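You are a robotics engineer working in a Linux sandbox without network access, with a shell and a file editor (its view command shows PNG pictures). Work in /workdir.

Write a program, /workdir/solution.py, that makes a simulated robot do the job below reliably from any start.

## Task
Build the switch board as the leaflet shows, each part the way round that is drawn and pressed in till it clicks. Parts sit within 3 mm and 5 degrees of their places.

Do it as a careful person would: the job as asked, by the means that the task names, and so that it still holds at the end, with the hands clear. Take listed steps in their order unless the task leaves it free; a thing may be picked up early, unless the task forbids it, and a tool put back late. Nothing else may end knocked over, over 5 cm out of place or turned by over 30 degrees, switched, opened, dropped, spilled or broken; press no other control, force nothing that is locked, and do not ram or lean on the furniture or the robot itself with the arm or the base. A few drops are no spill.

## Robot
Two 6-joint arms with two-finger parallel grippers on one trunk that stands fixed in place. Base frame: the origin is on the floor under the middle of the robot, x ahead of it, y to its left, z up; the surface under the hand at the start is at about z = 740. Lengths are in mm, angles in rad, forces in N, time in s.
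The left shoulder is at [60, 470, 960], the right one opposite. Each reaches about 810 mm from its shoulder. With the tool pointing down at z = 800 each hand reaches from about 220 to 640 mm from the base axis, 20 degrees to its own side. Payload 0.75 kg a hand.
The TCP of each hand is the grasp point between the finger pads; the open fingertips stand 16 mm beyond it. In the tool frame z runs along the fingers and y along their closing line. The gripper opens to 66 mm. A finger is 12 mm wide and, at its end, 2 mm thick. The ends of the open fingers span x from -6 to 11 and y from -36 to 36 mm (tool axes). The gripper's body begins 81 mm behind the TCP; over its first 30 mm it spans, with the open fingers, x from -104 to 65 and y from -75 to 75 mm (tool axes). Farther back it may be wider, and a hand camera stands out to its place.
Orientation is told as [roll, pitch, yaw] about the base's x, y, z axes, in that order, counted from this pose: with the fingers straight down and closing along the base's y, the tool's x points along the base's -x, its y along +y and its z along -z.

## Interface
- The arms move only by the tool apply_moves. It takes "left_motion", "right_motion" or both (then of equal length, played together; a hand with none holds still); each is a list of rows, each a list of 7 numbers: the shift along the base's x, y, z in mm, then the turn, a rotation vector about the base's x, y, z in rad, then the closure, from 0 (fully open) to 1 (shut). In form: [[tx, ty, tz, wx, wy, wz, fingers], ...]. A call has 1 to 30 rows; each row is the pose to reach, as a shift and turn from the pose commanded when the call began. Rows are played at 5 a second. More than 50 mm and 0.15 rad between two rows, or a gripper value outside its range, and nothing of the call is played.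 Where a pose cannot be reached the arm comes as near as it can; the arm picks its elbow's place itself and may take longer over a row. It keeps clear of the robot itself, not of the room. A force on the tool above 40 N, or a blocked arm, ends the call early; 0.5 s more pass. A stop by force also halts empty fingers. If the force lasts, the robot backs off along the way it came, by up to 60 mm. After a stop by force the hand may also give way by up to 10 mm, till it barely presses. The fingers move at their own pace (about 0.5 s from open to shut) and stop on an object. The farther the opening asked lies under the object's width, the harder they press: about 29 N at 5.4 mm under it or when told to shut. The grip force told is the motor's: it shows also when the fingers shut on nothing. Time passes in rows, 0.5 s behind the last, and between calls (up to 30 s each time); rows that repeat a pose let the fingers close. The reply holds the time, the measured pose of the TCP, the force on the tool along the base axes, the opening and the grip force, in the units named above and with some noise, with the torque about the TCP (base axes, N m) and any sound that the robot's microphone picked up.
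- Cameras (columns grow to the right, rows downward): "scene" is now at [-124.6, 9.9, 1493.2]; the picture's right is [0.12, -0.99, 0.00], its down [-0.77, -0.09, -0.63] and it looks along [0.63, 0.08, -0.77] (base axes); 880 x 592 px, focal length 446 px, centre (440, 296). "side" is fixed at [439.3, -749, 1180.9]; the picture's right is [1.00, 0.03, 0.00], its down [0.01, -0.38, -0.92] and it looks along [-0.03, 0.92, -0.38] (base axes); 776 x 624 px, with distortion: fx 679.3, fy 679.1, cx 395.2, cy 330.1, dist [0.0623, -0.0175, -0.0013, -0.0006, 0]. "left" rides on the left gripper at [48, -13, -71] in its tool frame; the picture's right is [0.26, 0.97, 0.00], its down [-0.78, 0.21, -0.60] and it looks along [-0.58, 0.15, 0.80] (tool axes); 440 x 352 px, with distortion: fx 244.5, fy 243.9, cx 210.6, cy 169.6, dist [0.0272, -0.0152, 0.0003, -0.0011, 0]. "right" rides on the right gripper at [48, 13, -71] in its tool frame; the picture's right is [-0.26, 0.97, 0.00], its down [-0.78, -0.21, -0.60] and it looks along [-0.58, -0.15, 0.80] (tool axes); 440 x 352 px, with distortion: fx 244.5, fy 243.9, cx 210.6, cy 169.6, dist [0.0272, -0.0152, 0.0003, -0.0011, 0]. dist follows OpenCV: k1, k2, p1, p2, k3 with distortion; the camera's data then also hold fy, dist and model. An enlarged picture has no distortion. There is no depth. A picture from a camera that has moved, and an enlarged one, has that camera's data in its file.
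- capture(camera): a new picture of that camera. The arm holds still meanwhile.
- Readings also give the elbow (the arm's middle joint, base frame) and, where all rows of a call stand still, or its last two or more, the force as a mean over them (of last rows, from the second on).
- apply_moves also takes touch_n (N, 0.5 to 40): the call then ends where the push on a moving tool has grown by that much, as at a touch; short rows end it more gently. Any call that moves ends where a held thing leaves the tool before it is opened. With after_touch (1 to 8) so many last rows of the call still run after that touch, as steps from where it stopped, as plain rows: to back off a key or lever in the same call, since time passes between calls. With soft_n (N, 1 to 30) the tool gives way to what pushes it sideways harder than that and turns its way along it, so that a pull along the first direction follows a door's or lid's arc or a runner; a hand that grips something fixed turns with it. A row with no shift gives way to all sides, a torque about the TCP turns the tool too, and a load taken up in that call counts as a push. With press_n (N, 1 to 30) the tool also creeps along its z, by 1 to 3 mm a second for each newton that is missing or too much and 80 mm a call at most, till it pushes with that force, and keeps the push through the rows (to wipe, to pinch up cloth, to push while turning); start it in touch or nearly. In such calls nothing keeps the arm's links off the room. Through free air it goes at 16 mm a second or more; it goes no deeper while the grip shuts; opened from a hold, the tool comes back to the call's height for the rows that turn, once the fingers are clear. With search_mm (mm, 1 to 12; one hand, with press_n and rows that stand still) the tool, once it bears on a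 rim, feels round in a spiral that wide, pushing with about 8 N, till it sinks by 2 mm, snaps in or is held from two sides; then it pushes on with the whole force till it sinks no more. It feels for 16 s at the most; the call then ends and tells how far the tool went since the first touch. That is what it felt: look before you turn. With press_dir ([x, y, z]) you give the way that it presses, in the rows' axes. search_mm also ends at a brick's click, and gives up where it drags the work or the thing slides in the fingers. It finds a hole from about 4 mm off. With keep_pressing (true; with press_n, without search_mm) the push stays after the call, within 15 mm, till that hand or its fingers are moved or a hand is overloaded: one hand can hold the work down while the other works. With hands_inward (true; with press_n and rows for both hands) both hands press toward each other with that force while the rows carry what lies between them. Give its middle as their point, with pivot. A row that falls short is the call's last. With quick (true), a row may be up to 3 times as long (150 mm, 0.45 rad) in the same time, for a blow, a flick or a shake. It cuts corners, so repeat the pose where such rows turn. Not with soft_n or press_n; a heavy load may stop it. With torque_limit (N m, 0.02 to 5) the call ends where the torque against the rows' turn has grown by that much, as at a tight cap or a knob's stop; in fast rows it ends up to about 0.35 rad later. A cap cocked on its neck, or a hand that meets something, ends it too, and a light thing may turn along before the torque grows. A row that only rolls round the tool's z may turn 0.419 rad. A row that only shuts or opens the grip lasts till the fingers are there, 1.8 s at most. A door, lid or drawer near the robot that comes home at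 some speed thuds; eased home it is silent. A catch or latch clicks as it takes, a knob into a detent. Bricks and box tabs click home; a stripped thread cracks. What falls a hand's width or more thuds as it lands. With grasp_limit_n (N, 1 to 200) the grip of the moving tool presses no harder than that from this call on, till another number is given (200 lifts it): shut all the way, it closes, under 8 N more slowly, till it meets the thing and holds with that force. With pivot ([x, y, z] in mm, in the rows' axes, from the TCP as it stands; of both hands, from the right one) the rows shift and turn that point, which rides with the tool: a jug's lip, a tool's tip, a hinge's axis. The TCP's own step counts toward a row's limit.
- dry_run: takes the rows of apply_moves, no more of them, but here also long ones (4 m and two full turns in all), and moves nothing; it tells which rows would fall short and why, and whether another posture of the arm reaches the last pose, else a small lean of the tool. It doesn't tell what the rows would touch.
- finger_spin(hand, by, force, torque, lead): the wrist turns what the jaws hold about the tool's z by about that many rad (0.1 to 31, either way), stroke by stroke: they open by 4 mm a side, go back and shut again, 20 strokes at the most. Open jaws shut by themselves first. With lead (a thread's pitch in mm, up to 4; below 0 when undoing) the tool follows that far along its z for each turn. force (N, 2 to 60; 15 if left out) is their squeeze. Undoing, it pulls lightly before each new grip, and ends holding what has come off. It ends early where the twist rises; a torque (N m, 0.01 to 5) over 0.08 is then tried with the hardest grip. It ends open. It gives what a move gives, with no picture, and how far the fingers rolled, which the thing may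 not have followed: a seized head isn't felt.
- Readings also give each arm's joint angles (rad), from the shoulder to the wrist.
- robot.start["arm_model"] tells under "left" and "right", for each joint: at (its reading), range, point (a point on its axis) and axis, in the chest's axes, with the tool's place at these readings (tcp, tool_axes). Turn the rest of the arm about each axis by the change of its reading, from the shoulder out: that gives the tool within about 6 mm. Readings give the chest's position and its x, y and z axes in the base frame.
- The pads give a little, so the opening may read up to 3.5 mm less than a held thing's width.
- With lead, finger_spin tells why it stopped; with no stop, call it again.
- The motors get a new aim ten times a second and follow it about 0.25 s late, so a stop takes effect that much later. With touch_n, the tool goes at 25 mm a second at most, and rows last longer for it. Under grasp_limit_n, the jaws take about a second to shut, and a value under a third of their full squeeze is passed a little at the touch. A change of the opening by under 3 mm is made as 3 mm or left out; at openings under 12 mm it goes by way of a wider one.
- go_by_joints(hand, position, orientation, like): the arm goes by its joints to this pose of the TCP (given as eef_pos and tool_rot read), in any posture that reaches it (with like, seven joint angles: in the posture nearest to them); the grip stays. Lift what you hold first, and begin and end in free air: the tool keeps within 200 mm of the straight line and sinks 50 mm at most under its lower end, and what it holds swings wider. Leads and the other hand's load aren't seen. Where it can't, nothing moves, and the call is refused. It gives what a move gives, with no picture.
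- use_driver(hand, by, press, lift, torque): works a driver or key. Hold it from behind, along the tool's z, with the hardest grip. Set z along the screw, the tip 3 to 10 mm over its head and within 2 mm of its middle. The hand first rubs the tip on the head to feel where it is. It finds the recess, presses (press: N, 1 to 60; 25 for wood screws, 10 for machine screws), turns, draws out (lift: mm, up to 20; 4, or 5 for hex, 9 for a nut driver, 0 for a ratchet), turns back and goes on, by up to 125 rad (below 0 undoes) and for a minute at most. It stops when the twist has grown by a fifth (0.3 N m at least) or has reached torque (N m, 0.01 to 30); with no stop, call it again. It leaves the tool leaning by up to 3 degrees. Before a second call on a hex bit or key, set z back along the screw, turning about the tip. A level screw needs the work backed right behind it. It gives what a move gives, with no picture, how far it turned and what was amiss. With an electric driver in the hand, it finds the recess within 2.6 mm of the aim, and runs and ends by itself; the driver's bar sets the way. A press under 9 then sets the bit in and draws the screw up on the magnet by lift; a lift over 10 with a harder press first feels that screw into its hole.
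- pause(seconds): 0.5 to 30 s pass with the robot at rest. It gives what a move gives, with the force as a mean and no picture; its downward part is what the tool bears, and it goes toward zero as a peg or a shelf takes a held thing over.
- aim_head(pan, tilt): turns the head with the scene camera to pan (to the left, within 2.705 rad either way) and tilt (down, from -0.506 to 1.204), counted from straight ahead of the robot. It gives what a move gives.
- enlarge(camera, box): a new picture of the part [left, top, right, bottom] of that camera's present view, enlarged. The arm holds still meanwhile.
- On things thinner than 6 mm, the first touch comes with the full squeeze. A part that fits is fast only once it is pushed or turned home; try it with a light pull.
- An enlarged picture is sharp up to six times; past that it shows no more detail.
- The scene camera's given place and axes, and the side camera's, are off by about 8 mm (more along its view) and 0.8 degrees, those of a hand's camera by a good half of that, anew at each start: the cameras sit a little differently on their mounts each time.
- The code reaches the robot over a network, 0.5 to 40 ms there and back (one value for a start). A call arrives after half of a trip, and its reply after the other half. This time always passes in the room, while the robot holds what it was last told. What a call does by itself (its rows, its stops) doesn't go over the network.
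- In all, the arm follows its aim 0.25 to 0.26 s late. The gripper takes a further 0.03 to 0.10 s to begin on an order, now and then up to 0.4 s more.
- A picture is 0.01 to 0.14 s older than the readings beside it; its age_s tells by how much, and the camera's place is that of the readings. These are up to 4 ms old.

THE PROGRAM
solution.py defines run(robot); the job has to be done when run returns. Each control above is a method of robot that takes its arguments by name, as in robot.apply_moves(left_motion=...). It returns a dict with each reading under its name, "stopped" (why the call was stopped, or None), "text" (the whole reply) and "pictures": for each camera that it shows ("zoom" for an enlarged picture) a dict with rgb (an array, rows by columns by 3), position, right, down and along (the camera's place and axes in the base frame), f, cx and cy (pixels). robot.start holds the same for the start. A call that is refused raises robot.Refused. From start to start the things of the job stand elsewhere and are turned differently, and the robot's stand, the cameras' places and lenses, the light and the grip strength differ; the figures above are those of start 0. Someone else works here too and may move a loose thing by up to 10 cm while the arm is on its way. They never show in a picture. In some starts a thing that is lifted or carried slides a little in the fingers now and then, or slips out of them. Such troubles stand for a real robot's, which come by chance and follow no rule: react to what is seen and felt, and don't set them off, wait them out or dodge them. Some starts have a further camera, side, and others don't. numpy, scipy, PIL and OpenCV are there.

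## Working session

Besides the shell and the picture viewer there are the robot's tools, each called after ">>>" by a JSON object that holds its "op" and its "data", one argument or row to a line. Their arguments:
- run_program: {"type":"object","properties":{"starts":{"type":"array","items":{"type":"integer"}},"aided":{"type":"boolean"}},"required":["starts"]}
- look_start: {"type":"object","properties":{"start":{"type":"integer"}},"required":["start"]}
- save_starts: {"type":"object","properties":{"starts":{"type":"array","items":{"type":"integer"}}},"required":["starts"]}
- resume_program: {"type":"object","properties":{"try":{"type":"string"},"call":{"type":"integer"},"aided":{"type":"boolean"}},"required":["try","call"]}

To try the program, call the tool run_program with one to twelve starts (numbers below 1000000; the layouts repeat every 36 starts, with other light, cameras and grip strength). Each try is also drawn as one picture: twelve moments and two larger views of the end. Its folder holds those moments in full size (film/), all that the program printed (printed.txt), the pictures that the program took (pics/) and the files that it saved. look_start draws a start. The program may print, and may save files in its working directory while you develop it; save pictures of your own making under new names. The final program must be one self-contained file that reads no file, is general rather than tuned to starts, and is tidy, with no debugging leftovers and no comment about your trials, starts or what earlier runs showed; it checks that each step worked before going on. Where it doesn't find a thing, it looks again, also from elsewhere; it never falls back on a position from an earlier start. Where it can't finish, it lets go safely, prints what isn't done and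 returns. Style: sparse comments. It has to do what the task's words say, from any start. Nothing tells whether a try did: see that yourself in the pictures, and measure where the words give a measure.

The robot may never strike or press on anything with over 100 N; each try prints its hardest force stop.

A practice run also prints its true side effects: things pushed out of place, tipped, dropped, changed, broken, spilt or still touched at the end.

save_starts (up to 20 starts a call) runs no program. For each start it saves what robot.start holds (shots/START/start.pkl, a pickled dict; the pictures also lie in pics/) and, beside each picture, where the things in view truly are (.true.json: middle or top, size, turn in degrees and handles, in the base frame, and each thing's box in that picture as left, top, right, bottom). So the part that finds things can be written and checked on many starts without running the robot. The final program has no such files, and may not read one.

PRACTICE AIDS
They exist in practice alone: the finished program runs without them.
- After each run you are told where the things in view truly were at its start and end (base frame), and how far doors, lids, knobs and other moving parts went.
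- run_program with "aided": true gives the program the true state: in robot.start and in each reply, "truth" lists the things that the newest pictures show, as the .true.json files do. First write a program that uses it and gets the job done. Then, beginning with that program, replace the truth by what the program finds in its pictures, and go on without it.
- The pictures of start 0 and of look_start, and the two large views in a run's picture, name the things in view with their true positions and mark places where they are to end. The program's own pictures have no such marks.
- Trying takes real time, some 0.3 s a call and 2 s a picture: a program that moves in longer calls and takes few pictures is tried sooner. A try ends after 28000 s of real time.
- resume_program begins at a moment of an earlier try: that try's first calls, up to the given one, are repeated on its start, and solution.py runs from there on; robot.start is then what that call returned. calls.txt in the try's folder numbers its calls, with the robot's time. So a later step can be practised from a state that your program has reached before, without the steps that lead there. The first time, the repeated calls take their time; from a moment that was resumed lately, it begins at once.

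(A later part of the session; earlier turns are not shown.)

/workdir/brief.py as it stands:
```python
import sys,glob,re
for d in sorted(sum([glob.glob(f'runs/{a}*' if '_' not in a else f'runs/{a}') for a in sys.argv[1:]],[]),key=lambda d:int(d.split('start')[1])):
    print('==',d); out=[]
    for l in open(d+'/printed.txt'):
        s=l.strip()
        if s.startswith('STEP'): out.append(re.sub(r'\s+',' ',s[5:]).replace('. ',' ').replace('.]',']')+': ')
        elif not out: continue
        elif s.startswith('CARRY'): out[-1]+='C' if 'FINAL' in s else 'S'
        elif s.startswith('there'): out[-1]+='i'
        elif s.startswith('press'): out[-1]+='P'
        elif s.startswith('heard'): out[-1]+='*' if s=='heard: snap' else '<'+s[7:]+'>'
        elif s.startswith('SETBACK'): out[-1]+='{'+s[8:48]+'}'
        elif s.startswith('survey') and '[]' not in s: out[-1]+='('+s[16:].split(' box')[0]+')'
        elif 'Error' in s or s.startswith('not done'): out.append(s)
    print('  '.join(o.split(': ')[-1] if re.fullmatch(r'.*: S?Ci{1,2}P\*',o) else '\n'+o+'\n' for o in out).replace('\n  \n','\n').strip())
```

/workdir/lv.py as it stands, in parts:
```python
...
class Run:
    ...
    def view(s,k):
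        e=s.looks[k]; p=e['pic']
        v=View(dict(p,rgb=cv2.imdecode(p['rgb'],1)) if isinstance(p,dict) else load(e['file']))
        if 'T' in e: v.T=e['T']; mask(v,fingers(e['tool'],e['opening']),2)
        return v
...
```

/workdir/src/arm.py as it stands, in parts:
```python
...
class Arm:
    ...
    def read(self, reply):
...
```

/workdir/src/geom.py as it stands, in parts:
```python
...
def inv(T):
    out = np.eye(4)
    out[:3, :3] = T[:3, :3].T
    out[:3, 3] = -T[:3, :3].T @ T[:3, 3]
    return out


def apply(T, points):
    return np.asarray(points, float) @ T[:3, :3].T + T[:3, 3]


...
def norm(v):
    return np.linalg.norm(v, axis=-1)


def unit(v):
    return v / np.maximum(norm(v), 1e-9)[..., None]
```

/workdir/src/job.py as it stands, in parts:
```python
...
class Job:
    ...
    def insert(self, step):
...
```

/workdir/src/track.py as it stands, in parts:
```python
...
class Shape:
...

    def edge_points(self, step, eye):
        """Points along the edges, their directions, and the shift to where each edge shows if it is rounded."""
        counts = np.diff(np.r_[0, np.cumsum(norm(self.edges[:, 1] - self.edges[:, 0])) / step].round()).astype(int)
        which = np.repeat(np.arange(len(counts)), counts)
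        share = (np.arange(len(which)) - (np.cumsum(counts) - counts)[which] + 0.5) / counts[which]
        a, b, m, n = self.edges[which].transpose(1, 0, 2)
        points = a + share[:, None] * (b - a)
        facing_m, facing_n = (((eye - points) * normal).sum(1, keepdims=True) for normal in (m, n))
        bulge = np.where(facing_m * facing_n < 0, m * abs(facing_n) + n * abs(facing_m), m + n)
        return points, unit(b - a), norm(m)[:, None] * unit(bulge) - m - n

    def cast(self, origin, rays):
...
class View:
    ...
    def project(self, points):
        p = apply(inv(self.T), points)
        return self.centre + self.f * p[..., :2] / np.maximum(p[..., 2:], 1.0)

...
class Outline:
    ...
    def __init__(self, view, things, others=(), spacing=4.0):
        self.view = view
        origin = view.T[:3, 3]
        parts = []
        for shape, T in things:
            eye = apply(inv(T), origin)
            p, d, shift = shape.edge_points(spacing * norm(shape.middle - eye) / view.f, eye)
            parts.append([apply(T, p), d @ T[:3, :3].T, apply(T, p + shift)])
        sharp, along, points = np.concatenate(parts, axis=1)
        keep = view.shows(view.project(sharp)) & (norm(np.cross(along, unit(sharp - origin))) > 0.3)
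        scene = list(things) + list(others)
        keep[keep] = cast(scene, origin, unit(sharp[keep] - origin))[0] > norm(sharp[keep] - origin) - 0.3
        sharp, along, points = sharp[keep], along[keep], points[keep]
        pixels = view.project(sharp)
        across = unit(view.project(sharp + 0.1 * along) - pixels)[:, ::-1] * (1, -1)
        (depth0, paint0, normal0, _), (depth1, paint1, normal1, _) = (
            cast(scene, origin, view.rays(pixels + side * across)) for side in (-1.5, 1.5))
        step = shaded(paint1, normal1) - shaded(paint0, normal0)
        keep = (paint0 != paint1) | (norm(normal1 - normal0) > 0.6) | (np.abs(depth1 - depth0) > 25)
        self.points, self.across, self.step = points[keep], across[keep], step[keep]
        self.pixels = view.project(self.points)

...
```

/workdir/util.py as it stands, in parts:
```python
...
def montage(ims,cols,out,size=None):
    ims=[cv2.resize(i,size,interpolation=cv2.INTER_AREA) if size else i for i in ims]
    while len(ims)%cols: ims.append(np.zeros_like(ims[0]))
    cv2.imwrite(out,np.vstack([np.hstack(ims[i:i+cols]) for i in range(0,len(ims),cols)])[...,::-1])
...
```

View /workdir/tmp/m.png

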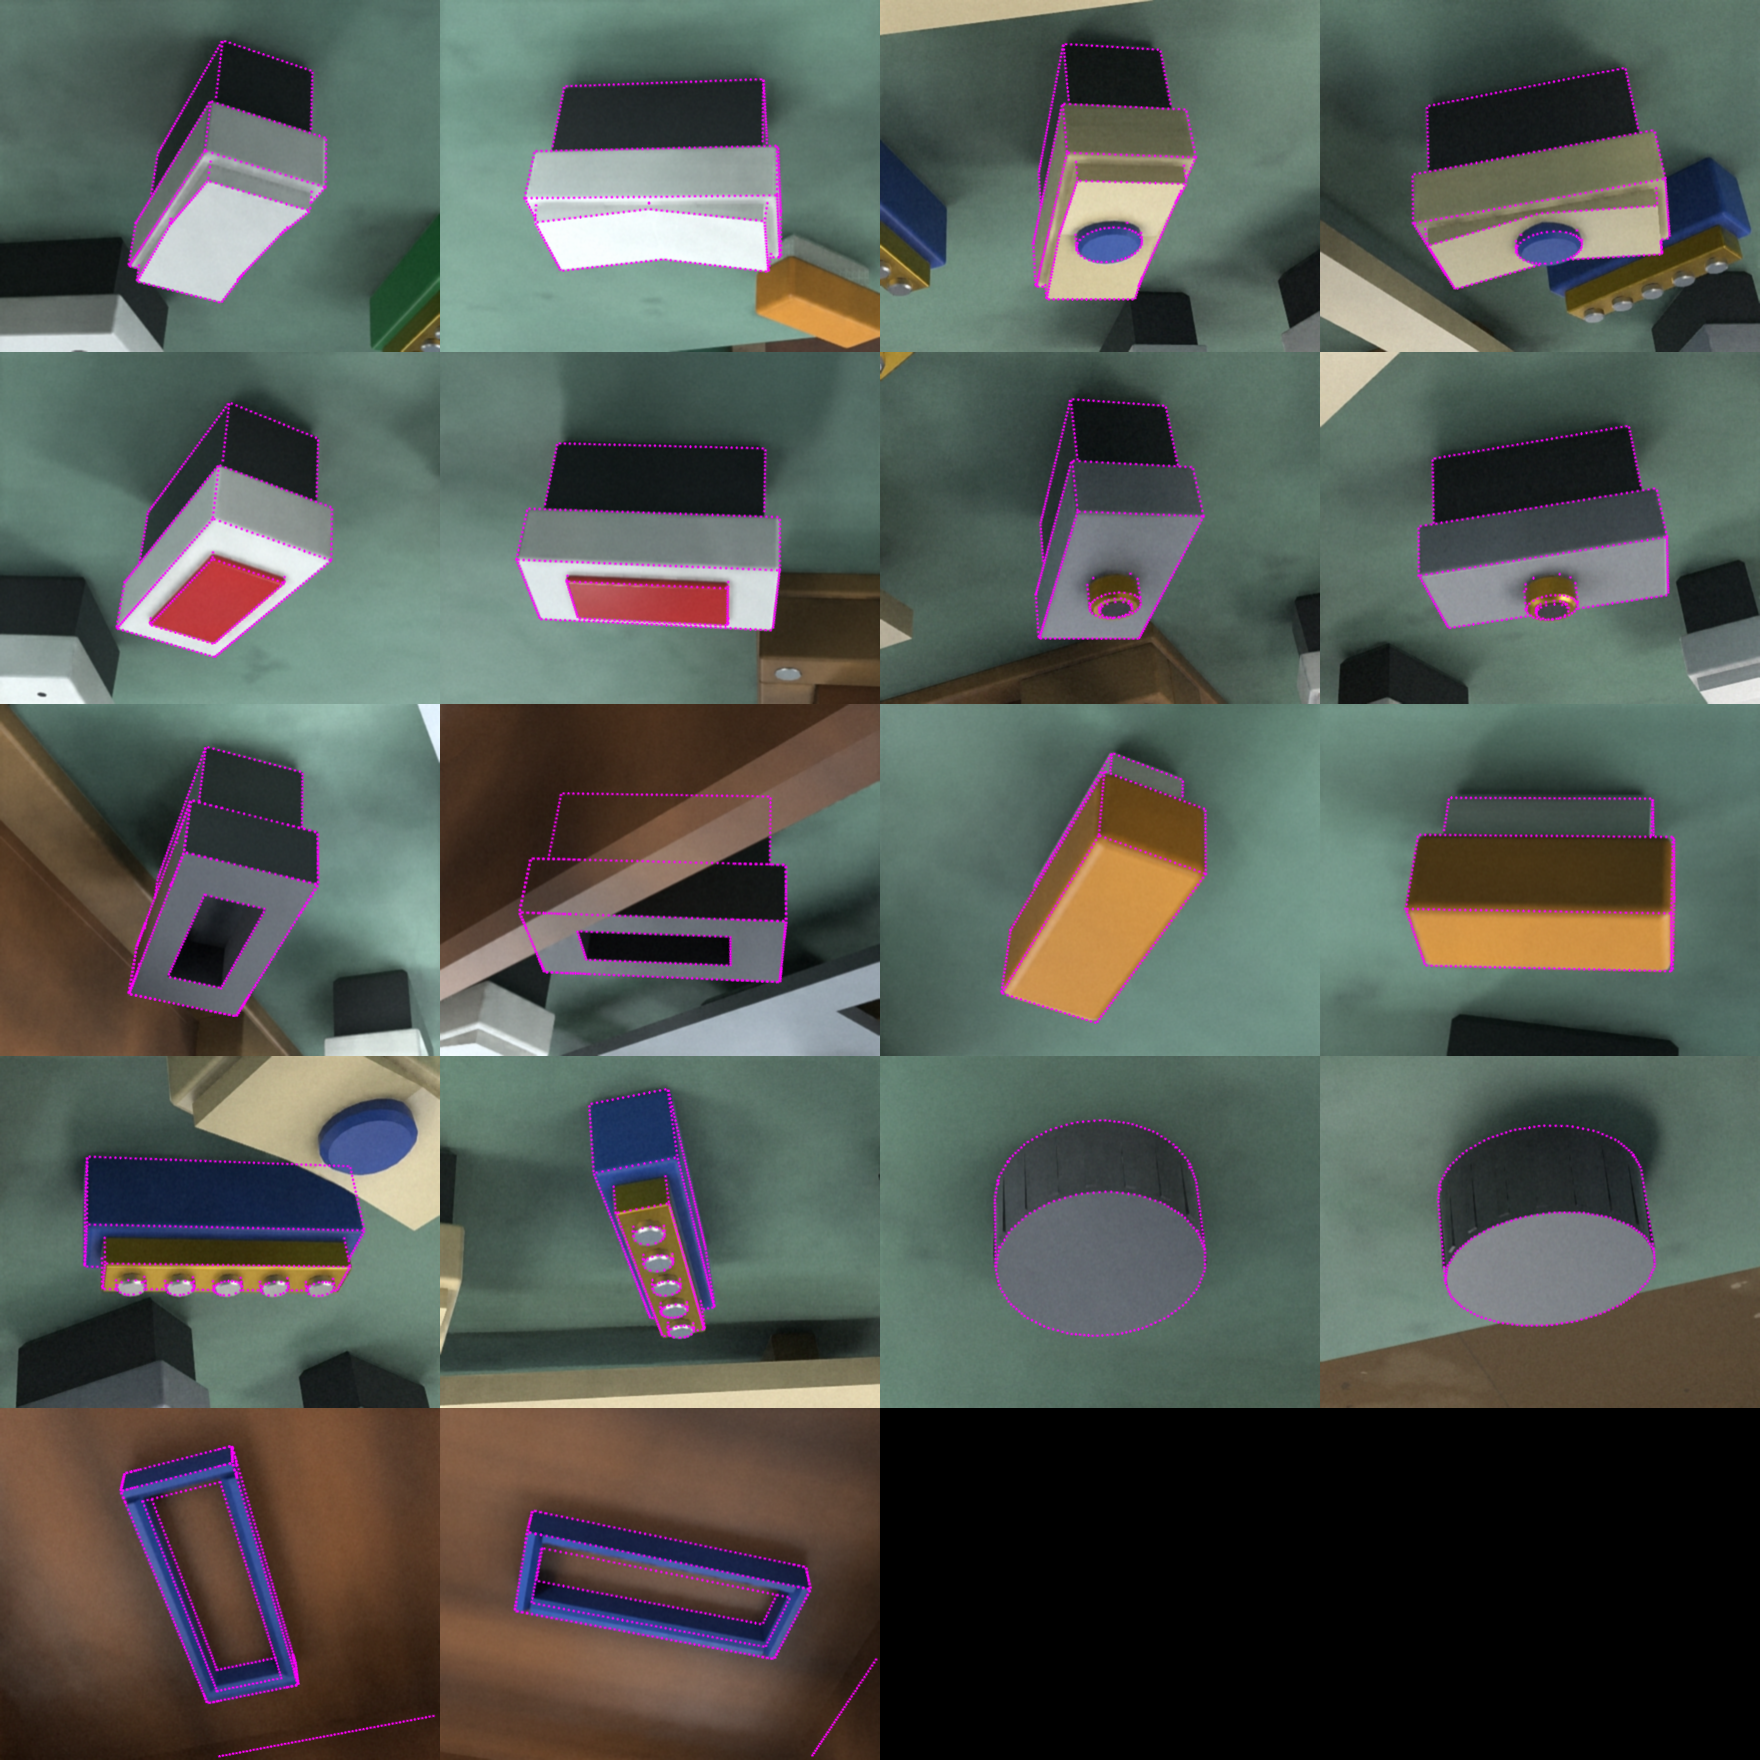

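```bash
cd /workdir && cat meas4.py bundle.py; cat fake.py; python3 brief.py 014
```

```text
from lv import *
np.set_printoptions(precision=2)
def cap(P,paint): return [block(paint,P['L'],P['W'],P['z0'],P['z1'],rounding=P['r']),block('black',P['bl'],P['bw'],P['b0'],P['z0']+.2)]
def rock(P,paint): return cap(P,paint)+[Solid(paint,np.array([(s*x,y,z) for x,z in ((0,27),(0,P['v0']),(P['rl']/2,P['v1']),(P['rl']/2+.6,27)) for y in (-P['rw']/2,P['rw']/2)])) for s in (-1,1)]
C=dict(L=44.3,W=21.9,z0=17.8,z1=28.4,r=1,bl=39.25,bw=18,b0=1)
MODELS={
'switch':(lambda P:rock(P,'white'),dict(C,v0=28.9,v1=32,rl=40,rw=18)),
'bell push':(lambda P:rock(P,'beige')+[disc('blue',P['d'],28,P['h'],sides=16)],dict(C,v0=28.9,v1=32,rl=40,rw=18,d=12,h=31.5)),
'neon':(lambda P:cap(P,'white')+[block('red',P['l'],P['w'],28,P['h'],rounding=P['r2'])],dict(C,l=28,w=14,h=29.6,r2=.3)),
'aerial outlet':(lambda P:cap(P,'grey')+[disc('brass',P['d'],28,P['h']),disc('mark',P['d2'],33,P['h2'])],dict(C,d=9.5,h=33.2,d2=6,h2=33.8)),
'fuse base':(lambda P:ring('slate',P['L'],P['W'],P['l'],P['w'],P['z0'],P['z1'])+cap(P,'slate')[1:],dict(C,l=26.5,w=10.4)),
'fuse carrier':(lambda P:[block('orange',P['L'],P['W'],P['z0'],P['z1'],rounding=P['r']),block('grey',P['bl'],P['bw'],P['b0'],P['z0']+.2)],dict(L=32,W=14,z0=7.5,z1=19,r=1.5,bl=26,bw=9.5,b0=.8)),
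'neutral link':(lambda P:[block('blue',P['W'],P['L'],P['b0'],P['z0'],rounding=P['r']),block('brass',P['w'],P['l'],14,P['z1'],rounding=P['r2'])]+[disc('grey',P['d'],20,P['h'],0,P['p']*k) for k in range(-2,3)],dict(L=50,W=14,b0=0,z0=15,r=1.2,w=9,l=44,z1=21,r2=.5,d=5,h=22.3,p=8.5)),
'knob':(lambda P:[disc('knob',P['d'],P['b0'],P['h'],sides=24,top=P['t'])],dict(d=29.5,t=28.6,b0=0,h=13.5)),
'box':(lambda P:ring('blue',P['W'],P['L'],P['w'],P['l'],P['f'],P['h'],0,45)+[block('wood',160,200,5,P['f'])],dict(W=21.3,L=57.4,w=16.5,l=53,f=9.6,h=16.4)),
}
runs=[Run('015_start0'),Run('015_start9')]
ims=[]
for kind in sys.argv[1:]:
    f,P0=MODELS[kind]; keys=list(P0); V=[]
    for r in runs:
        for e in r.looks:
            if e['tag']==kind and 'T' in e and load(e['file'])['f']>300: v=r.view(e['k']); V.append([v,e['notes']['refit']['T']])
    x=np.r_[[P0[k] for k in keys],np.zeros(6*len(V))]; x0=x.copy(); sg=np.r_[[.3 if k=='b0' else 1 for k in keys],np.tile([.6,.6,.6,.008,.008,.012],len(V))]*.15
    def state(x): return Shape(*f(dict(zip(keys,x)))),[T@pose(d[:3],d[3:]) for (v,T),d in zip(V,x[len(keys):].reshape(-1,6))]
    for reach in (8,6,4,3,3,2):
        sh,Ts=state(x); obs=[]
        for (v,_),T in zip(V,Ts):
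            o=Outline(v,[(sh,T)],spacing=4); off,w=o.find(reach); w=w*np.exp(-.5*(off/(reach*.7))**2); j=w.argmax(1); i=np.arange(len(j)); off,w=off[i,j],w[i,j]
            L=apply(inv(T),o.points); a,b=sh.edges[:,0],sh.edges[:,1]; t=np.clip(((L[:,None]-a)*(b-a)).sum(-1)/((b-a)**2).sum(-1),0,1); e=norm(a+t[...,None]*(b-a)-L[:,None]).argmin(1); t=t[i,e]
            ia=norm(a[e][:,None]-sh.corners).argmin(1); ib=norm(b[e][:,None]-sh.corners).argmin(1); r0=norm(sh.edges[e,2]); shf=(L-(a[e]+t[:,None]*(b-a)[e]))/np.maximum(r0,1e-3)[:,None]
            obs.append((ia,ib,t[:,None],shf,o.pixels+off[:,None]*o.across,o.across,np.sqrt(w)))
        def res(x):
            S=f(dict(zip(keys,x))); Cn=np.vstack([s.corners for s in S]); R=np.concatenate([[s.rounding]*len(s.corners) for s in S])[:,None]
            return np.concatenate([((v.project(apply(T@pose(d[:3],d[3:]),Cn[ia]*(1-t)+Cn[ib]*t+shf*R[ia]))-px)*n).sum(1)*w for (v,T),d,(ia,ib,t,shf,px,n,w) in zip(V,x[len(keys):].reshape(-1,6),obs)]+[(x-x0)/sg*.4])
        r=res(x); J=np.array([(res(x+1e-4*e)-r)/1e-4 for e in np.eye(len(x))]).T
        for it in range(4):
            r=res(x); W=1/(1+(r/(reach*.3))**2); W[-len(x):]=1; x=x-np.linalg.solve((J.T*W)@J,(J.T*W)@r)
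    print(kind,np.median(np.abs(r)).round(2),{k:round(float(v),2) for k,v in zip(keys,x)}); sh,Ts=state(x)
    ims+=[cv2.resize(draw(v,[(sh,T)]),(440,352)) for (v,_),T in list(zip(V,Ts))[-3:-1]]
montage(ims,4,'tmp/m.png')
import sys; sys.path.insert(0,'src')
from util import load,truth,montage
from track import *
from scipy.optimize import least_squares
import pickle
np.set_printoptions(precision=2,suppress=True,linewidth=200)
def draw(view,things,others=(),scale=1,col=(255,0,255),img=None):
    im=cv2.resize(view.rgb.astype(np.uint8),None,fx=scale,fy=scale,interpolation=cv2.INTER_CUBIC) if img is None else img
    o=Outline(view,things,others,spacing=5/scale)
    for p in o.pixels: cv2.circle(im,tuple((((p+.5)*scale-.5)*16).round().astype(int)),10,col,-1,cv2.LINE_AA,4)
    return im
def bundle(views,objs,P,free,rounds=(8,5,3,2,2),sig=None):
    """views: list of (View, fn(P)->cam correction); objs: list of (fn(P)->solids, fn(P)->pose)"""
    P0=dict(P)
    for reach in rounds:
        shapes=[(Shape(*f(P)),g(P)) for f,g in objs]; obs=[]
        for vi,(v,c) in enumerate(views):
            v.T=v.told@c(P)
            for k,(s,T) in enumerate(shapes):
                if not v.shows(v.project(apply(T,s.corners))).any(): continue
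                o=Outline(v,[(s,T)],shapes[:k]+shapes[k+1:],spacing=8)
                if len(o.points)<5: continue
                off,w=o.find(reach*max(1,v.f/2500)); w=w*np.exp(-.5*(off/(reach*.7*max(1,v.f/2500)))**2); j=w.argmax(1); i=np.arange(len(j)); off=off[i,j]; w=w[i,j]
                L=apply(inv(T),o.points); a,b=s.edges[:,0],s.edges[:,1]
                t=np.clip(((L[:,None]-a)*(b-a)).sum(-1)/((b-a)**2).sum(-1),0,1); e=norm(a+t[...,None]*(b-a)-L[:,None]).argmin(1); t=t[i,e]
                ia=norm(a[e][:,None]-s.corners).argmin(1); ib=norm(b[e][:,None]-s.corners).argmin(1)
                obs.append((vi,k,ia,ib,t[:,None],o.pixels+off[:,None]*o.across,o.across,np.sqrt(w)*min(1,2500/v.f)))
        def res(x):
            Q=dict(P); Q.update(zip(free,x)); C=[apply(g(Q),np.vstack([c for _,c in f(Q)])) for f,g in objs]
            for v,c in views: v.T=v.told@c(Q)
            r=[((views[vi][0].project(C[k][ia]*(1-t)+C[k][ib]*t)-px)*n).sum(1)*w for vi,k,ia,ib,t,px,n,w in obs]
            return np.concatenate(r+[np.array([(Q[k]-P0[k])/(sig or {}).get(k,3) for k in free])])
        x=np.array([P[k] for k in free],float)
        for it in range(3):
            r=res(x); J=np.array([(res(x+1e-4*e)-r)/1e-4 for e in np.eye(len(x))]).T if it==0 else J
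            W=1/(1+(r/(reach*.3))**2); W[-len(x):]=1; x=x-np.linalg.solve((J.T*W)@J,(J.T*W)@r)
        P.update(zip(free,x)); print(reach,len(r),np.median(np.abs(res(x))))
    return [(Shape(*f(P)),g(P)) for f,g in objs]
"""crude kinematic stand-in for code-path tests"""
from sv1 import *
from job import *
import job as J
class Fake:
    def __init__(s,n):
        w=pickle.load(open(f'tmp/w{n}.pkl','rb')); s.n=n; s.things=w.things; s.t=0; s.surveys=0; s.w=w
        s.q={k:inverse(k,hand((330,-130*SIDES[k],1000),0,0),1.22)[0] for k in SIDES}; s.aim={k:q-Arm.give(s.arm(k),q)[0] for k,q in s.q.items()}; s.open={k:66. for k in SIDES}; s.held=None
        s.start=s.reply(); s.start['pictures']={k:s.render(s.cam(k),244,(4,4),(2,2)) for k in SIDES}; s.snapped=[s.things[0]]; s.hook=None
    def arm(s,k): a=Arm.__new__(Arm); a.side=k; return a
    def cam(s,k):
        M=np.eye(4); g=-SIDES[k]; M[:3,:3]=Rotation.from_matrix(np.c_[(.26*g,.97,0),(-.78,.21*g,-.6),(-.58,.15*g,.8)]).as_matrix(); M[:3,3]=(48,-13*g,-71); return forward(k,s.q[k])@M
    def reply(s,text='',stopped=None):
        r=dict(stopped=stopped,text=text,time_s=round(s.t,1))
        for k in SIDES:
            T=forward(k,s.q[k]); r[k+'_joint angles']=np.insert(s.q[k],2,0); r[k+'_eef_pos']=T[:3,3]; r[k+'_tool_rot']=Rotation.from_matrix((T@inv(DOWN))[:3,:3]).as_euler('xyz'); r[k+'_opening']=s.open[k]; r[k+'_contact_force']=[0,0,0]
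        return r
    def render(s,T,f,size,c):
        p=dict(rgb=np.zeros((size[1],size[0],3),np.uint8),f=f,cx=c[0],cy=c[1],right=T[:3,0],down=T[:3,1],along=T[:3,2],position=T[:3,3]); v=View(p)
        im=np.tile(COLOURS[0].astype(np.uint8),(size[1]*2,size[0]*2,1)); zb=np.zeros(im.shape[:2],np.float32)
        for sh,P in solids_of(s.things)+[x for k in SIDES for x in fingers(forward(k,s.q[k]),s.open[k])]:
            C=inv(T)@P
            for i,sol in enumerate(sh.solids):
                pc=apply(C,sol)
                if pc[:,2].min()<3: continue
                px=(v.project(apply(P,sol))+.5)*2-.5
                for j in range(sh.first[i],np.r_[sh.first,len(sh.planes)][i+1]):
                    n=C[:3,:3]@sh.planes[j,:3]; on=np.abs(sol@sh.planes[j,:3]+sh.planes[j,3])<.01; d=n@pc[on][0]
                    if d>-1e-3: continue
                    lo=np.clip(px[on].min(0).astype(int),0,np.array(size)*2); hi=np.clip(px[on].max(0).astype(int)+2,0,np.array(size)*2)
                    if (hi<=lo).any(): continue
                    u,w=np.meshgrid(*(np.arange(a,b,dtype=np.float32) for a,b in zip(lo,hi)),sparse=True); h=cv2.convexHull(np.float32(px[on]))[:,0]; m=True
                    for a,b in zip(h,np.roll(h,-1,0)): m=m&((b[0]-a[0])*(w-a[1])-(b[1]-a[1])*(u-a[0])>=0)
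                    iz=(n[0]*((u+.5)/2-c[0])/f+n[1]*((w+.5)/2-c[1])/f+n[2])/d; Zb=zb[lo[1]:hi[1],lo[0]:hi[0]]; m=m&(iz>Zb); Zb[m]=iz[m]
                    im[lo[1]:hi[1],lo[0]:hi[0]][m]=shaded(sh.paints[[j]],(P[:3,:3]@sh.planes[j,:3])[None])[0]
        p['rgb']=cv2.resize(im,size,interpolation=cv2.INTER_AREA); return p
    def head(s): T=np.eye(4); c,n=np.cos(.9),np.sin(.9); T[:3]=np.c_[(0,-1,0),(-n,0,-c),(c,0,-n),(-125,0,1493)]; return T
    def aim_head(s,**k): return s.reply()
    def capture(s,camera): return dict(s.reply(),pictures=dict(scene=s.render(s.head(),446,(880,592),(440,296))))
    def enlarge(s,camera,box):
        T,f,size,c=(s.head(),446,(880,592),(440,296)) if camera=='scene' else (s.cam(camera),244,(440,352),(220,176)); k=size[0]/(box[2]-box[0])
        return dict(s.reply(),pictures=dict(zoom=s.render(T,f*k,size,((c[0]-box[0])*k,(c[1]-box[1])*k))))
    def apply_moves(s,left_motion=None,right_motion=None,**o):
        k='left' if left_motion else 'right'; rows=np.array(left_motion or right_motion); O=forward(k,s.aim[k]); a=s.arm(k); a.errors=np.zeros(18); text=''; assert len(rows)<=30
        for r in rows:
            T=pose(turn=r[3:6])@O; T[:3,3]=O[:3,3]+r[:3]; s.aim[k]=a.solve_near(T,s.aim[k]); sag,sl=a.give(s.aim[k]); sag,sl=a.give(s.aim[k]+sag); q=np.clip(s.q[k],s.aim[k]+sag-sl,s.aim[k]+sag+sl); s.t+=.2
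            T=forward(k,q); P=apply(T,np.vstack([finger_points(s.open[k]),HAND_POINTS])); hit=[(t,t.shape.distance(apply(inv(t.T),P)).min()) for t in s.things if not(s.held and s.held[0] is t)]; t,d=min(hit,key=lambda h:h[1])
            if TAG[0]=='press' and apply(T,TIP)[2]<apply(forward(k,s.q[k]),TIP)[2]-3 and len(rows)<8 and (d<0 or s.touch):
                s.touch=s.touch or t
                if apply(T,TIP)[2]<apply(forward(k,s.q[k]),TIP)[2]-15 and s.touch not in s.snapped: s.snapped.append(s.touch); s.touch.T=raised(s.touch.T,-2); text='heard: snap'
            else:
                s.q[k]=q; s.touch=None
                if d<-1.3: print('!!! HIT',t.kind,round(d,1),TAG[0])
            if s.held and s.held[2]==k: s.held[0].T=T@s.held[1]
            want=66*(1-r[6])
            if s.held and s.held[2]==k:
                if want>s.open[k]:
                    t=s.held[0]; s.held=None; s.open[k]=want
                    for st in STEPS:
                        S=s.things[0].T@st.place; D=inv(S)@t.T
                        if st.kind==t.kind and norm(D[:2,3])<3: t.T=S@flat(0,0,2,yaw_of(D))
            else:
                was=s.open[k]+.1; s.open[k]=want
                if want==0 and 'grasp_limit_n' in o:
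                    L=TIP+np.array([(x,y,-1) for x in(-5,0,5) for y in np.arange(-was/2,was/2,.25)])
                    for t in s.things:
                        ins=t.shape.distance(apply(inv(t.T)@T,L))<0
                        if ins.any(): s.open[k]=np.ptp(L[ins,1])-1; s.held=(t,pose(-(L[ins,1].max()+L[ins,1].min())/2*Y)@inv(T)@t.T,k)
            if s.hook and s.hook(s,k): return s.reply('heard: thud','the held thing left the tool')
        s.t+=.5; return s.reply(text)
    touch=None
if __name__=='__main__':
    import os; r=Fake(int(sys.argv[1])); os.chdir('tmp'); run(r); print(r.t)
== runs/014_start0
neutral link [ 0 45]: Ciiiiiiii{the neutral link does not go in}CiiiiiP*
earth link [ 0 -45]: Ciiiiiiii{the earth link does not go in}CiP*
frame [0 0]: CiiPP*
  CiP*  SCiP*  CiP*  CiiP*  CiP*  CiP*  
switch [-45 78.8]: CiiiP*
switch [-45 -33.8]: S{a pose was out of reach}CiP*
  CiP*  
fuse base [ 45 -56.2]: CiiiPPP*
  CiP*  CiiP*  
bell push [-45 33.8]: CiCiP*
fuse carrier [ 45 -56.2]: Ci<pop>i<pop, snap>iiiii{the place is out of reach with this grip}Ci{the fuse carrier has shifted too far in }<pop>Ciiiiiiii{the fuse carrier does not go in}Ciiiiiiii{the fuse carrier does not go in}C{stopped in row 5 (left hand): the force }Cii*ii<pop>iiii{the fuse carrier does not go in}
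knob [-45 0]: SSCiP*
cover [0 0]: CiP<snap, snap>
not done: ['fuse carrier']
== runs/014_start1
neutral link [ 0 45]: C{the neutral link does not show in the ha}CiiCiiiP*
earth link [ 0 -45]: CiiiP*
frame [0 0]: CiPP*
  CiP*  CiP*  CiP*  CiP*  
switch [ 45 -33.8]: Ciiiiiiii{the switch does not go in}CiiiiPPPP
  CiP*  CiP*  
switch [-45 -33.8]: Ciiiiiiii{the switch does not go in}Ciiiiii{stopped in row 5 (left hand): the held t}C{the switch is not where it was}C<pop>*{stopped in row 3 (left hand): the force }CiiP*
switch [-45 -78.8]: C{the switch is not where it was}CiiC{the fingers missed the switch}C{the fingers missed the switch}{no grip takes the switch to its place}
fuse base [ 45 -56.2]: CiPP*
  CiP*  
aerial outlet [-45 -56.2]: CiCiiiiiiii{the aerial outlet does not go in}(['aerial outlet']){no aerial outlet is in sight}(['aerial outlet']){no aerial outlet is in sight}(['aerial outlet']){no aerial outlet is in sight}(['aerial outlet']){no aerial outlet is in sight}(['aerial outlet'])
  CiP*  
fuse carrier [ 45 -56.2]: Ciiiiiiii{the fuse carrier does not go in}<pop>(['aerial outlet'])Ci**i<pop, pop>i<snap, snap>i<pop>iii*iP{stopped in row 3 (left hand): the force }(['aerial outlet'])P{stopped in row 3 (left hand): the force }(['aerial outlet'])C<pop>iiiiiii<pop>*i<pop>{the fuse carrier does not go in}(['aerial outlet'])C<pop>*iiiii<pop>i
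knob [-45 0]: CCiP*
  CiP*  
not done: ['switch', 'switch', 'aerial outlet', 'fuse carrier']
== runs/014_start3
SCiP*  
earth link [ 0 -45]: SCiiiiiiP*
  CiP*  CiiP*  CiP*  CiP*  CiP*  
switch [ 45 -33.8]: CiC<pop>{stopped in row 6 (right hand): the force}CiP*
switch [-45 56.2]: C*iiiiiiP*
switch [-45 78.8]: Ciii<pop>i<pop>i{the switch has shifted too far in the fi}CiP*
  CiP*  
switch [-45 -78.8]: C{the switch is not where it was}C{the switch is not where it was}C{the switch is not where it was}C{the switch is not where it was}C{the switch is not where it was}C{the switch is not where it was}
fuse base [ 45 -56.2]: Ci*{stopped in row 7 (right hand): the force}CiiP*
  SCiP*  CiiP*  CiP*  SCiP*  CiP*  CiiP*  
not done: ['switch']
== runs/014_start7
neutral link [ 0 45]: Ciiiiiiii{the neutral link does not go in}CiiiiiiiP*
  CiP*  
frame [0 0]: CiiiPP*
  CiP*  CiP*  CiP*  CiP*  CiP*  CiP*  
switch [-45 78.8]: Ciii<pop, pop>{stopped in row 4 (right hand): the force}Ciiiiiiii{the switch does not go in}CiP*
switch [-45 -33.8]: Ciiiiiii*i{the switch does not go in}CiiiiiiiiP*
  SCiP*  CiP*  CiP*  
aerial outlet [-45 -56.2]: Ciiiiiiii{the aerial outlet does not go in}Ciiiii{stopped in row 8 (right hand): the force}CiiiiiiiiP*
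bell push [-45 33.8]: Ciiiiiiii{the bell push does not go in}Ciiiiiiii<pop>{the bell push does not go in}Ciiiiiiii{the bell push does not go in}Ciiii<pop>iiii{the bell push does not go in}Ciiiiiiii{the bell push does not go in}Ciiiiiiii{the bell push does not go in}
fuse carrier [ 45 -56.2]: SCii{stopped in row 3 (right hand): the force}CiP*
  CiP*  CiP*  
not done: ['bell push']
```

```bash
cd /workdir && ls runs/014_start3 runs/014_start3/film; for s in 0 1 3 7; do echo "== $s"; grep -E "^ fit" runs/014_start$s/printed.txt | awk '{ if ($0 ~ / 0\.[0-3][0-9]? /) print }' | head -12; done; grep -n -B12 -A3 "held t" runs/014_start1/printed.txt | cut -c1-260
```

```text
runs/014_start3:
calls.txt
film
film.png
log.pkl
pics
printed.txt
solution.py

runs/014_start3/film:
00_0s.png
01_78s.png
02_148s.png
03_238s.png
04_374s.png
05_575s.png
06_863s.png
07_1042s.png
08_1184s.png
09_1247s.png
10_1565s.png
11_1896s.png
== 0
 fit neutral link 0.45 201 [ 0.3 -0.4  0.3  0.3  0.7 -0.1]
 fit neutral link 0.45 196 [ 0.2 -0.5  0.5 -0.   0.4 -0.3]
 fit earth link 0.34 260 [ 0.2 -1.   0.5 -0.1 -1.   0.2]
 fit earth link 0.35 264 [0.1 0.1 0.6 0.4 0.6 0.2]
 fit frame 0.61 347 [-1.5  0.2 -0.1 -0.2 -0.7 -0.5]
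 fit outlet 0.87 106 [-0.7 -0.3 -0.6  0.5  0.2  0. ]
 fit outlet 0.88 114 [-0.3  0.7  0.5  0.1 -0.5 -0.2]
 fit outlet 0.87 103 [ 0.2  0.5  0.9 -0.  -0.3  0.1]
 fit outlet 0.9 105 [ 1.1  0.3 -0.2  0.3 -0.2  0.2]
 fit outlet 0.88 110 [ 0.3  0.1  0.1 -0.2 -0.7 -0.6]
 fit regulator 0.74 146 [ 0.7  0.7  0.2  0.4 -1.2 -0.1]
 fit switch 0.84 77 [ 0.6 -0.2  0.3  0.1 -0.1 -0.6]
== 1
 fit neutral link 0.35 257 [ 0.  -1.5 -0.  -0.3 -0.6 -0.4]
 fit neutral link 0.37 242 [-0.3  0.7  0.2  0.7  0.7 -0.5]
 fit frame 0.74 750 [ 0.5  0.1 -0.7  0.1 -0.1 -0. ]
 fit frame 0.77 764 [-1.8  0.3 -1.2  0.2 -0.1 -0.1]
 fit outlet 0.93 107 [ 0.9 -0.3  0.7  0.3 -0.9 -0. ]
 fit outlet 0.81 137 [ 0.4 -0.3 -0.2  0.1  0.  -0.3]
 fit regulator 0.76 144 [0.  0.2 0.2 0.2 0.6 0. ]
 fit switch 0.84 90 [-0.  -0.6 -1.2  0.3 -0.1 -0. ]
 fit switch 0.81 55 [ 0.2  0.4  1.1 -0.9 -0.8  0.1]
 fit switch 0.92 72 [ 0.2 -0.4  0.  -0.2 -0.  -0.2]
 fit switch 0.92 55 [-0.1  0.2 -0.4 -0.  -0.  -0.5]
 fit switch 0.83 91 [-0.1  0.4 -0.1  0.3  0.  -0.4]
== 3
 fit neutral link 0.59 208 [ 0.2  0.9  1.4  0.1 -0.8  0.3]
 fit neutral link 0.62 219 [-1.1 -0.1 -0.1  0.3 -0.  -0.1]
 fit neutral link 0.72 156 [-0.1  0.1  0.2 -0.2  0.2 -0.2]
 fit earth link 0.58 150 [-0.2  0.3  1.   0.3 -0.5 -0.4]
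 fit earth link 0.62 232 [-0.1 -1.3  0.8 -2.   0.3  0. ]
 fit earth link 0.61 205 [ 0.2  0.3 -0.2  0.9 -1.4  0.3]
 fit outlet 0.91 92 [-0.5 -0.1  0.9  0.   0.2 -0.1]
 fit outlet 0.76 137 [-0.1 -1.  -0.   0.3 -0.3 -0.1]
 fit outlet 0.94 124 [-0.1  0.2 -0.5  0.2 -0.4 -0.2]
 fit regulator 0.76 136 [-0.1 -0.   0.   0.2  0.2 -0.1]
 fit regulator 0.78 148 [ 0.1 -0.  -0.2  0.   0.1  0.3]
 fit switch 0.84 70 [-0.1 -0.   0.3 -0.1  0.2  0. ]
== 7
 fit neutral link 0.59 208 [-0.5 -0.1  0.4  0.3  1.1  0.2]
 fit neutral link 0.79 115 [ 0.2 -1.1  0.7 -2.5 -0.7  0.1]
 fit earth link 0.5 193 [ 0.3 -1.1  2.8 -3.2 -0.8 -0.1]
 fit frame 0.77 532 [-0.2 -0.1  0.2 -0.2 -0.2 -0.1]
 fit outlet 0.85 146 [ 0.  -0.7  0.1 -0.9  0.  -0.5]
 fit outlet 0.93 135 [-0.3 -0.6  0.2 -0.3  0.3 -0.3]
 fit outlet 0.94 127 [ 0.3 -0.1 -0.2 -0.3 -0.9 -0.1]
 fit regulator 0.8 144 [ 0.2  0.1  0.6 -0.1 -0.2  0.4]
 fit regulator 0.8 157 [ 0.1 -0.6  0.2 -0.1 -0.  -0. ]
 fit switch 0.85 95 [ 0.2 -0.   0.5 -0.4  0.  -0.2]
 fit switch 0.81 57 [-0.4 -0.1  1.   0.1  0.8 -0.5]
 fit switch 0.89 74 [ 0.1  0.1  0.   0.4 -0.2  0. ]
749-   line [-5.9 -3.5 25.5 -0.2  0.9  0.4]
750-   line [-5.8 -3.1 25.1 -0.2  0.8  0.1]
751-   line [-5.6 -3.  25.1 -0.1  0.7  0.2]
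752-   line [-5.  -3.  25.   0.1  0.5  0.4]
753-   line [-4.9 -2.8 25.   0.2  0.5  0.5]
754-   line [-4.8 -2.7 24.9  0.2  0.5  0.5]
755-  down (0, -1.2) [-5.  -1.6 24.6  0.5  0.9  0.7] low 11.2
756-  down (0, -1.2) [-5.3 -1.4 24.5  0.3  0.9  0.3] low 11.2
757-  down (0, -1.2) [-5.3 -1.5 24.3  0.1  0.8  0.1] low 11.2
758-  held 0.39 64 [ 4.  -0.5 -0.1  0.9 14.9 -0.2] open 21.8
759-  board 0.57 631 [ 1.2  1.3 -0.2  0.3  0.1 -0.1]
760-  there [-14.4  -3.1  31.8  -0.3  15.7   0.3]
761:SETBACK stopped in row 5 (left hand): the held thing left the tool; the commanded pose is now the measured one
762-survey: missing [] box [494. 142.]
763-CARRY switch left cost 0.71 w 44 tilt -48 tip [ 0.  0. 25.] spare 27,155 FINAL t 1383.5
764-locate left 0.37 343 11 [-2.7 -1.3 -5.6] [ 0.6  0.9 -0.1]
```

```bash
cd /workdir && export OMP_NUM_THREADS=1 && cat > tmp/a.py <<'E'
import sys; sys.path.insert(0,'.')
from lv import *
r=Run('014_start3')
# crops of the place of the tipped switch over time
ims=[]
P=np.array([503,156,755.])
for e in r.looks:
    if 'T' not in e: continue
    p=apply(inv(e['T']),P)
    if p[2]<30: continue
    px=244*p[:2]/p[2]+(211,170)
    if (px>30).all() and (px<(410,322)).all():
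        v=r.view(e['k'])
        if v.f>300: continue
        px=v.project(P); h=45*v.f/p[2]
        M=np.array([[70/h,0,70-px[0]*70/h],[0,70/h,70-px[1]*70/h]])
        im=cv2.warpAffine(v.rgb.astype(np.uint8),M,(140,140)); cv2.putText(im,f"{e['k']} {e['tag'][:3]} {e['time']:.0f}",(2,12),0,.45,(255,255,0),1); ims.append(im)
print(len(ims)); montage(ims[::max(1,len(ims)//70)],12,'tmp/m.png')
E
python3 tmp/a.py; grep CARRY runs/014_start3/printed.txt | head -18
```

```text
25
CARRY neutral link right cost 1.18 w 14 tilt -15 tip [ 0.  0. 10.] spare 34,91 stage [264. -66.] t 54.5
CARRY neutral link left cost 0.09 w 14 tilt -30 tip [ 0.  0. 11.] spare 87,43 FINAL t 54.5
CARRY earth link left cost 1.06 w 14 tilt -15 tip [ 0.  0. 10.] spare 180,67 stage [356.  96.] t 159.1
CARRY earth link right cost 0.09 w 14 tilt -30 tip [ 0.  0. 11.] spare 57,54 FINAL t 185.2
CARRY frame left cost 1.20 w 14 tilt -15 tip [-45.  95.  -2.] spare 146,84 FINAL t 191.8
CARRY outlet right cost 0.67 w 44 tilt 48 tip [ 0.  0. 25.] spare 266,27 FINAL t 367.3
CARRY outlet left cost 0.31 w 44 tilt -40 tip [ 0.  0. 24.] spare 108,35 FINAL t 378.2
CARRY regulator left cost 0.04 w 44 tilt -30 tip [ 0.  0. 24.] spare 268,54 FINAL t 513.7
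CARRY switch left cost 0.18 w 22 tilt -40 tip [ 0.  0. 24.] spare 169,31 FINAL t 561.0
CARRY switch right cost 0.08 w 22 tilt -40 tip [ 0.  0. 24.] spare 233,46 FINAL t 624.1
CARRY switch right cost 0.48 w 22 tilt -40 tip [ 0.  0. 24.] spare 91,47 FINAL t 634.7
CARRY switch right cost 0.11 w 22 tilt -40 tip [ 0.  0. 24.] spare 57,47 FINAL t 634.7
CARRY switch left cost 0.00 w 22 tilt -15 tip [ 0.  0. 22.] spare 63,55 FINAL t 634.7
CARRY switch left cost 0.29 w 44 tilt -15 tip [ 0.  0. 22.] spare 67,72 FINAL t 916.5
CARRY switch right cost 0.47 w 44 tilt -40 tip [ 0.  0. 24.] spare 70,33 FINAL t 1041.0
CARRY switch right cost 0.40 w 22 tilt 48 tip [ 0.  0. 25.] spare 63,108 FINAL t 1041.0
CARRY switch right cost 0.83 w 44 tilt -48 tip [ 0.  0. 25.] spare 23,136 FINAL t 1041.0
CARRY switch right cost 1.00 w 44 tilt -48 tip [ 0.  0. 25.] spare 19,135 FINAL t 1041.0
```

View /workdir/tmp/m.png

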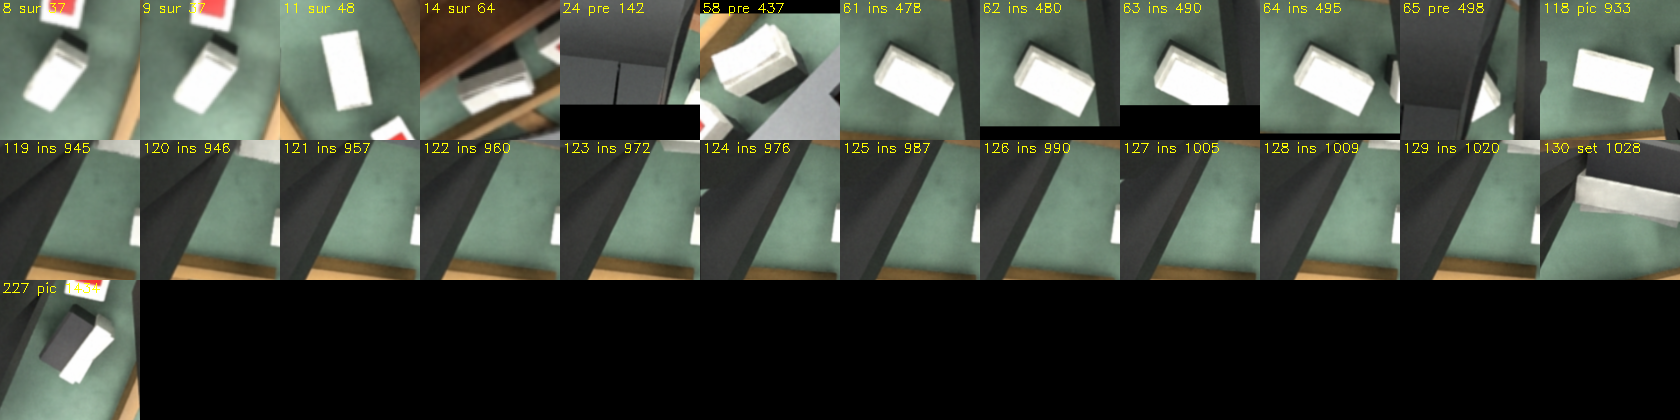

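```bash
cd /workdir && cat > tmp/a.py <<'E'
import sys,glob,re
for d in sorted(glob.glob('runs/014_*')):
    for blk in open(d+'/printed.txt').read().split('CARRY ')[1:]:
        h=blk.split('\n')[0]
        if blk.count('there')<3: continue
        m=re.match(r'(.*) (left|right) cost \S+ w (\d+) tilt (\S+)',h)
        held=re.findall(r'held (\S+) \d+ \[(.*?)\]',blk)
        print(d[-1],m[1][:7],'w'+m[3],m[4],' '.join(f"{float(x[1].split()[4]):.0f}" for x in held[:13]))
E
python3 tmp/a.py | sort -k2 | head -60; grep -h "^ opening" runs/014_*/printed.txt | awk '{print $4, $4-$2}' | sort -n | awk '{s[$1]+=$2;n[$1]++} END {for(k in s) print k, n[k], s[k]/n[k]}' | sort -n
```

```text
7 aerial  w44 -15 -2 -4 -0 10 -1 -3 -0 -6 8 1 4 1 -0
7 aerial  w44 -15 -6 -0 13 -12 8 -8 8 -8 9 -2 -1 -6 10
7 aerial  w44 -15 -6 6 -7 6 1 -8 -0 6 2 -8 0 6 2
1 aerial  w44 -15 -7 -0 -1 1 -0 0 7 -0 0 -1 1 1 1
7 bell pu w44 -15 -6 -0 -0 0 -0 0 1 -1 -0 0 0 0 -0
7 bell pu w44 -15 -6 -0 0 0 -0 0 -0 -0 -0 0 0 -0 -0
7 bell pu w44 -15 -6 -0 0 0 -0 0 0 -5 5 2 -2 -0 0
7 bell pu w44 -15 -6 -0 0 0 0 -0 -0 0 -0 -0 0 -0 -0
7 bell pu w44 -15 -6 -0 0 0 0 0 -0 -3 2 2 -0 0 0
7 bell pu w44 -15 -6 -0 6 -0 1 0 -6 -0 0 0 0 -0 -1
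1 earth l w14 -15 -1 2 1 -1 0 -1 0
3 earth l w14 -30 -3 -0 7 2 -0 1 -0 -0 8 1 1 0 0
0 earth l w14 30 -0 -0 1 0 -1 -0 -1 -0 -0 -0 -0 -0 1
7 frame w14 -15 0 -0 -0 0 1 0 0
0 fuse ba w22 -40 2 1 0 -1 -0 1 -1
1 fuse ca w14 -30 1 5 4 -0 1 0 0 0 -0 -0 -0 0 -0
1 fuse ca w14 -30 10 -1 0 -2 1 1 -0 0 0 -0 -2 2 -1
1 fuse ca w14 -30 10 -4 6 -2 -1 -0 -0 0 -0 0 -0 0 0
1 fuse ca w14 -30 2 3 3 0 1 -1 2 0 0 -0 -0 -0 0
0 fuse ca w14 -40 10 0 2 6 1 4 -2 0 1 -0 2 -0 -0
0 fuse ca w14 -40 4 1 -1 -0 -0 -0 -0 0 -0 -0 0 0 0
0 fuse ca w14 -40 6 -1 -2 -0 0 -0 0 0 -2 1 0 -0 0
0 fuse ca w14 -40 6 1 -3 -2 -0 0 -0 -0 0 -0 0 0 -0
0 neutral w14 -15 -0 -2 -1 0 0 0 -2 2 -2 3 -1 2 -2
7 neutral w14 -15 -1 1 -0 -1 -0 -0 -1 0 0 1 -0 -0 0
7 neutral w14 -15 -2 1 -2 0 2 1 -0 0 1 -0 -0 1 -0
0 neutral w14 -15 0 -3 1 -0 -0 0 1 -0 -1 -1 2
1 neutral w14 0 -1 -1 -0 -1 -0 -1 0
1 switch w22 -15 -15 -0 -7 -4 -0 -7 7 0 0 -2 2 4 15
3 switch w22 -15 0 0 0 -1 0 1 0 0 0 0 -0 -0 0
1 switch w22 -30 -2 -1 1 -1 -0 -0 -0 -0 -0 -0 1 -0 -1
1 switch w22 -30 2 2 -10 -10 5 -6 6 1 0
0 switch w44 -15 -5 -2 2 0 1 -1 -2
7 switch w44 -15 -6 -0 -0 -1 -3 2 -3 -0
7 switch w44 -15 -7 -0 -2 -0 -1 -1 1 -1 1 1 1 -1 -0
1 switch w44 -15 -9 -0 -3 -4 -2 8 -1 0 -0 -0 -3 -3 -1
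3 switch w44 -15 2 -7 -0 -0 -11 -0 1 -1 8 1 -15 0
7 switch w44 48 -7 -0 -0 1 -1 0 -1 -1 0 0 -1 -0 -0
7 switch w44 48 2 -1 -6 -0 -0 0 -6 -0 -0 0 -2 1 -10
11.4 1 0.4
13.5 15 0.626667
13.7 15 0.84
13.9 3 1.03333
19 3 1.16667
21.7 26 1.48077
21.9 2 1.35
29 5 0.66
43.9 1 1.2
44.0 8 0.925
44.2 38 2.02105
44.3 3 1.06667
```

```bash
cd /workdir && export OMP_NUM_THREADS=1 OPENBLAS_NUM_THREADS=1 && python3 - <<'E'
s=open('src/track.py').read()
s=s.replace('''    def edge_points(self, step, eye):
        """Points along the edges, their directions, and the shift to where each edge shows if it is rounded."""
        counts''','''    def edge_points(self, eye, pixel, spacing):
        """Points along the crisp edges, their directions, and the shift to where each edge shows if it is rounded."""
        step = pixel * spacing
        counts''')
s=s.replace('''        return points, unit(b - a), norm(m)[:, None] * unit(bulge) - m - n
''','''        crisp = (np.minimum(facing_m, facing_n)[:, 0] < 0) | (norm(m) < 2.5 * pixel)
        return np.array([points, unit(b - a), norm(m)[:, None] * unit(bulge) - m - n])[:, crisp]
''')
s=s.replace("shape.edge_points(spacing * norm(shape.middle - eye) / view.f, eye)","shape.edge_points(eye, norm(shape.middle - eye) / view.f, spacing)")
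open('src/track.py','w').write(s)
E
(python3 meas4.py switch 'bell push' neon 'aerial outlet' > tmp/o1 &  python3 meas4.py 'fuse base' 'fuse carrier' 'neutral link' knob > tmp/o2; wait; cat tmp/o1 tmp/o2)
```

```text
switch 0.17 {'L': 44.36, 'W': 21.73, 'z0': 17.49, 'z1': 28.41, 'r': 0.74, 'bl': 38.93, 'bw': 18.13, 'b0': 0.88, 'v0': 29.43, 'v1': 31.99, 'rl': 39.86, 'rw': 18.01}
bell push 0.12 {'L': 44.33, 'W': 21.64, 'z0': 17.3, 'z1': 28.29, 'r': 0.71, 'bl': 39.08, 'bw': 18.12, 'b0': 1.03, 'v0': 29.3, 'v1': 31.83, 'rl': 39.97, 'rw': 18.02, 'd': 11.95, 'h': 31.41}
neon 0.13 {'L': 44.55, 'W': 21.86, 'z0': 17.41, 'z1': 28.4, 'r': 0.7, 'bl': 39.27, 'bw': 18.26, 'b0': 1.03, 'l': 27.87, 'w': 13.6, 'h': 29.84, 'r2': 0.31}
aerial outlet 0.19 {'L': 44.48, 'W': 21.77, 'z0': 17.52, 'z1': 28.47, 'r': 0.65, 'bl': 39.31, 'bw': 18.25, 'b0': 0.81, 'd': 9.59, 'h': 32.88, 'd2': 6.01, 'h2': 33.73}
fuse base 0.08 {'L': 44.47, 'W': 21.83, 'z0': 17.37, 'z1': 28.48, 'r': 1.0, 'bl': 39.22, 'bw': 18.2, 'b0': 0.98, 'l': 26.42, 'w': 10.43}
fuse carrier 0.28 {'L': 31.68, 'W': 13.68, 'z0': 7.48, 'z1': 19.13, 'r': 1.04, 'bl': 25.93, 'bw': 9.82, 'b0': 0.66}
neutral link 0.31 {'L': 49.38, 'W': 13.35, 'b0': -0.28, 'z0': 14.45, 'r': 0.21, 'w': 8.69, 'l': 43.55, 'z1': 20.79, 'r2': -0.15, 'd': 4.97, 'h': 22.74, 'p': 8.49}
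knob 0.23 {'d': 29.35, 't': 28.63, 'b0': -0.13, 'h': 13.7}
```

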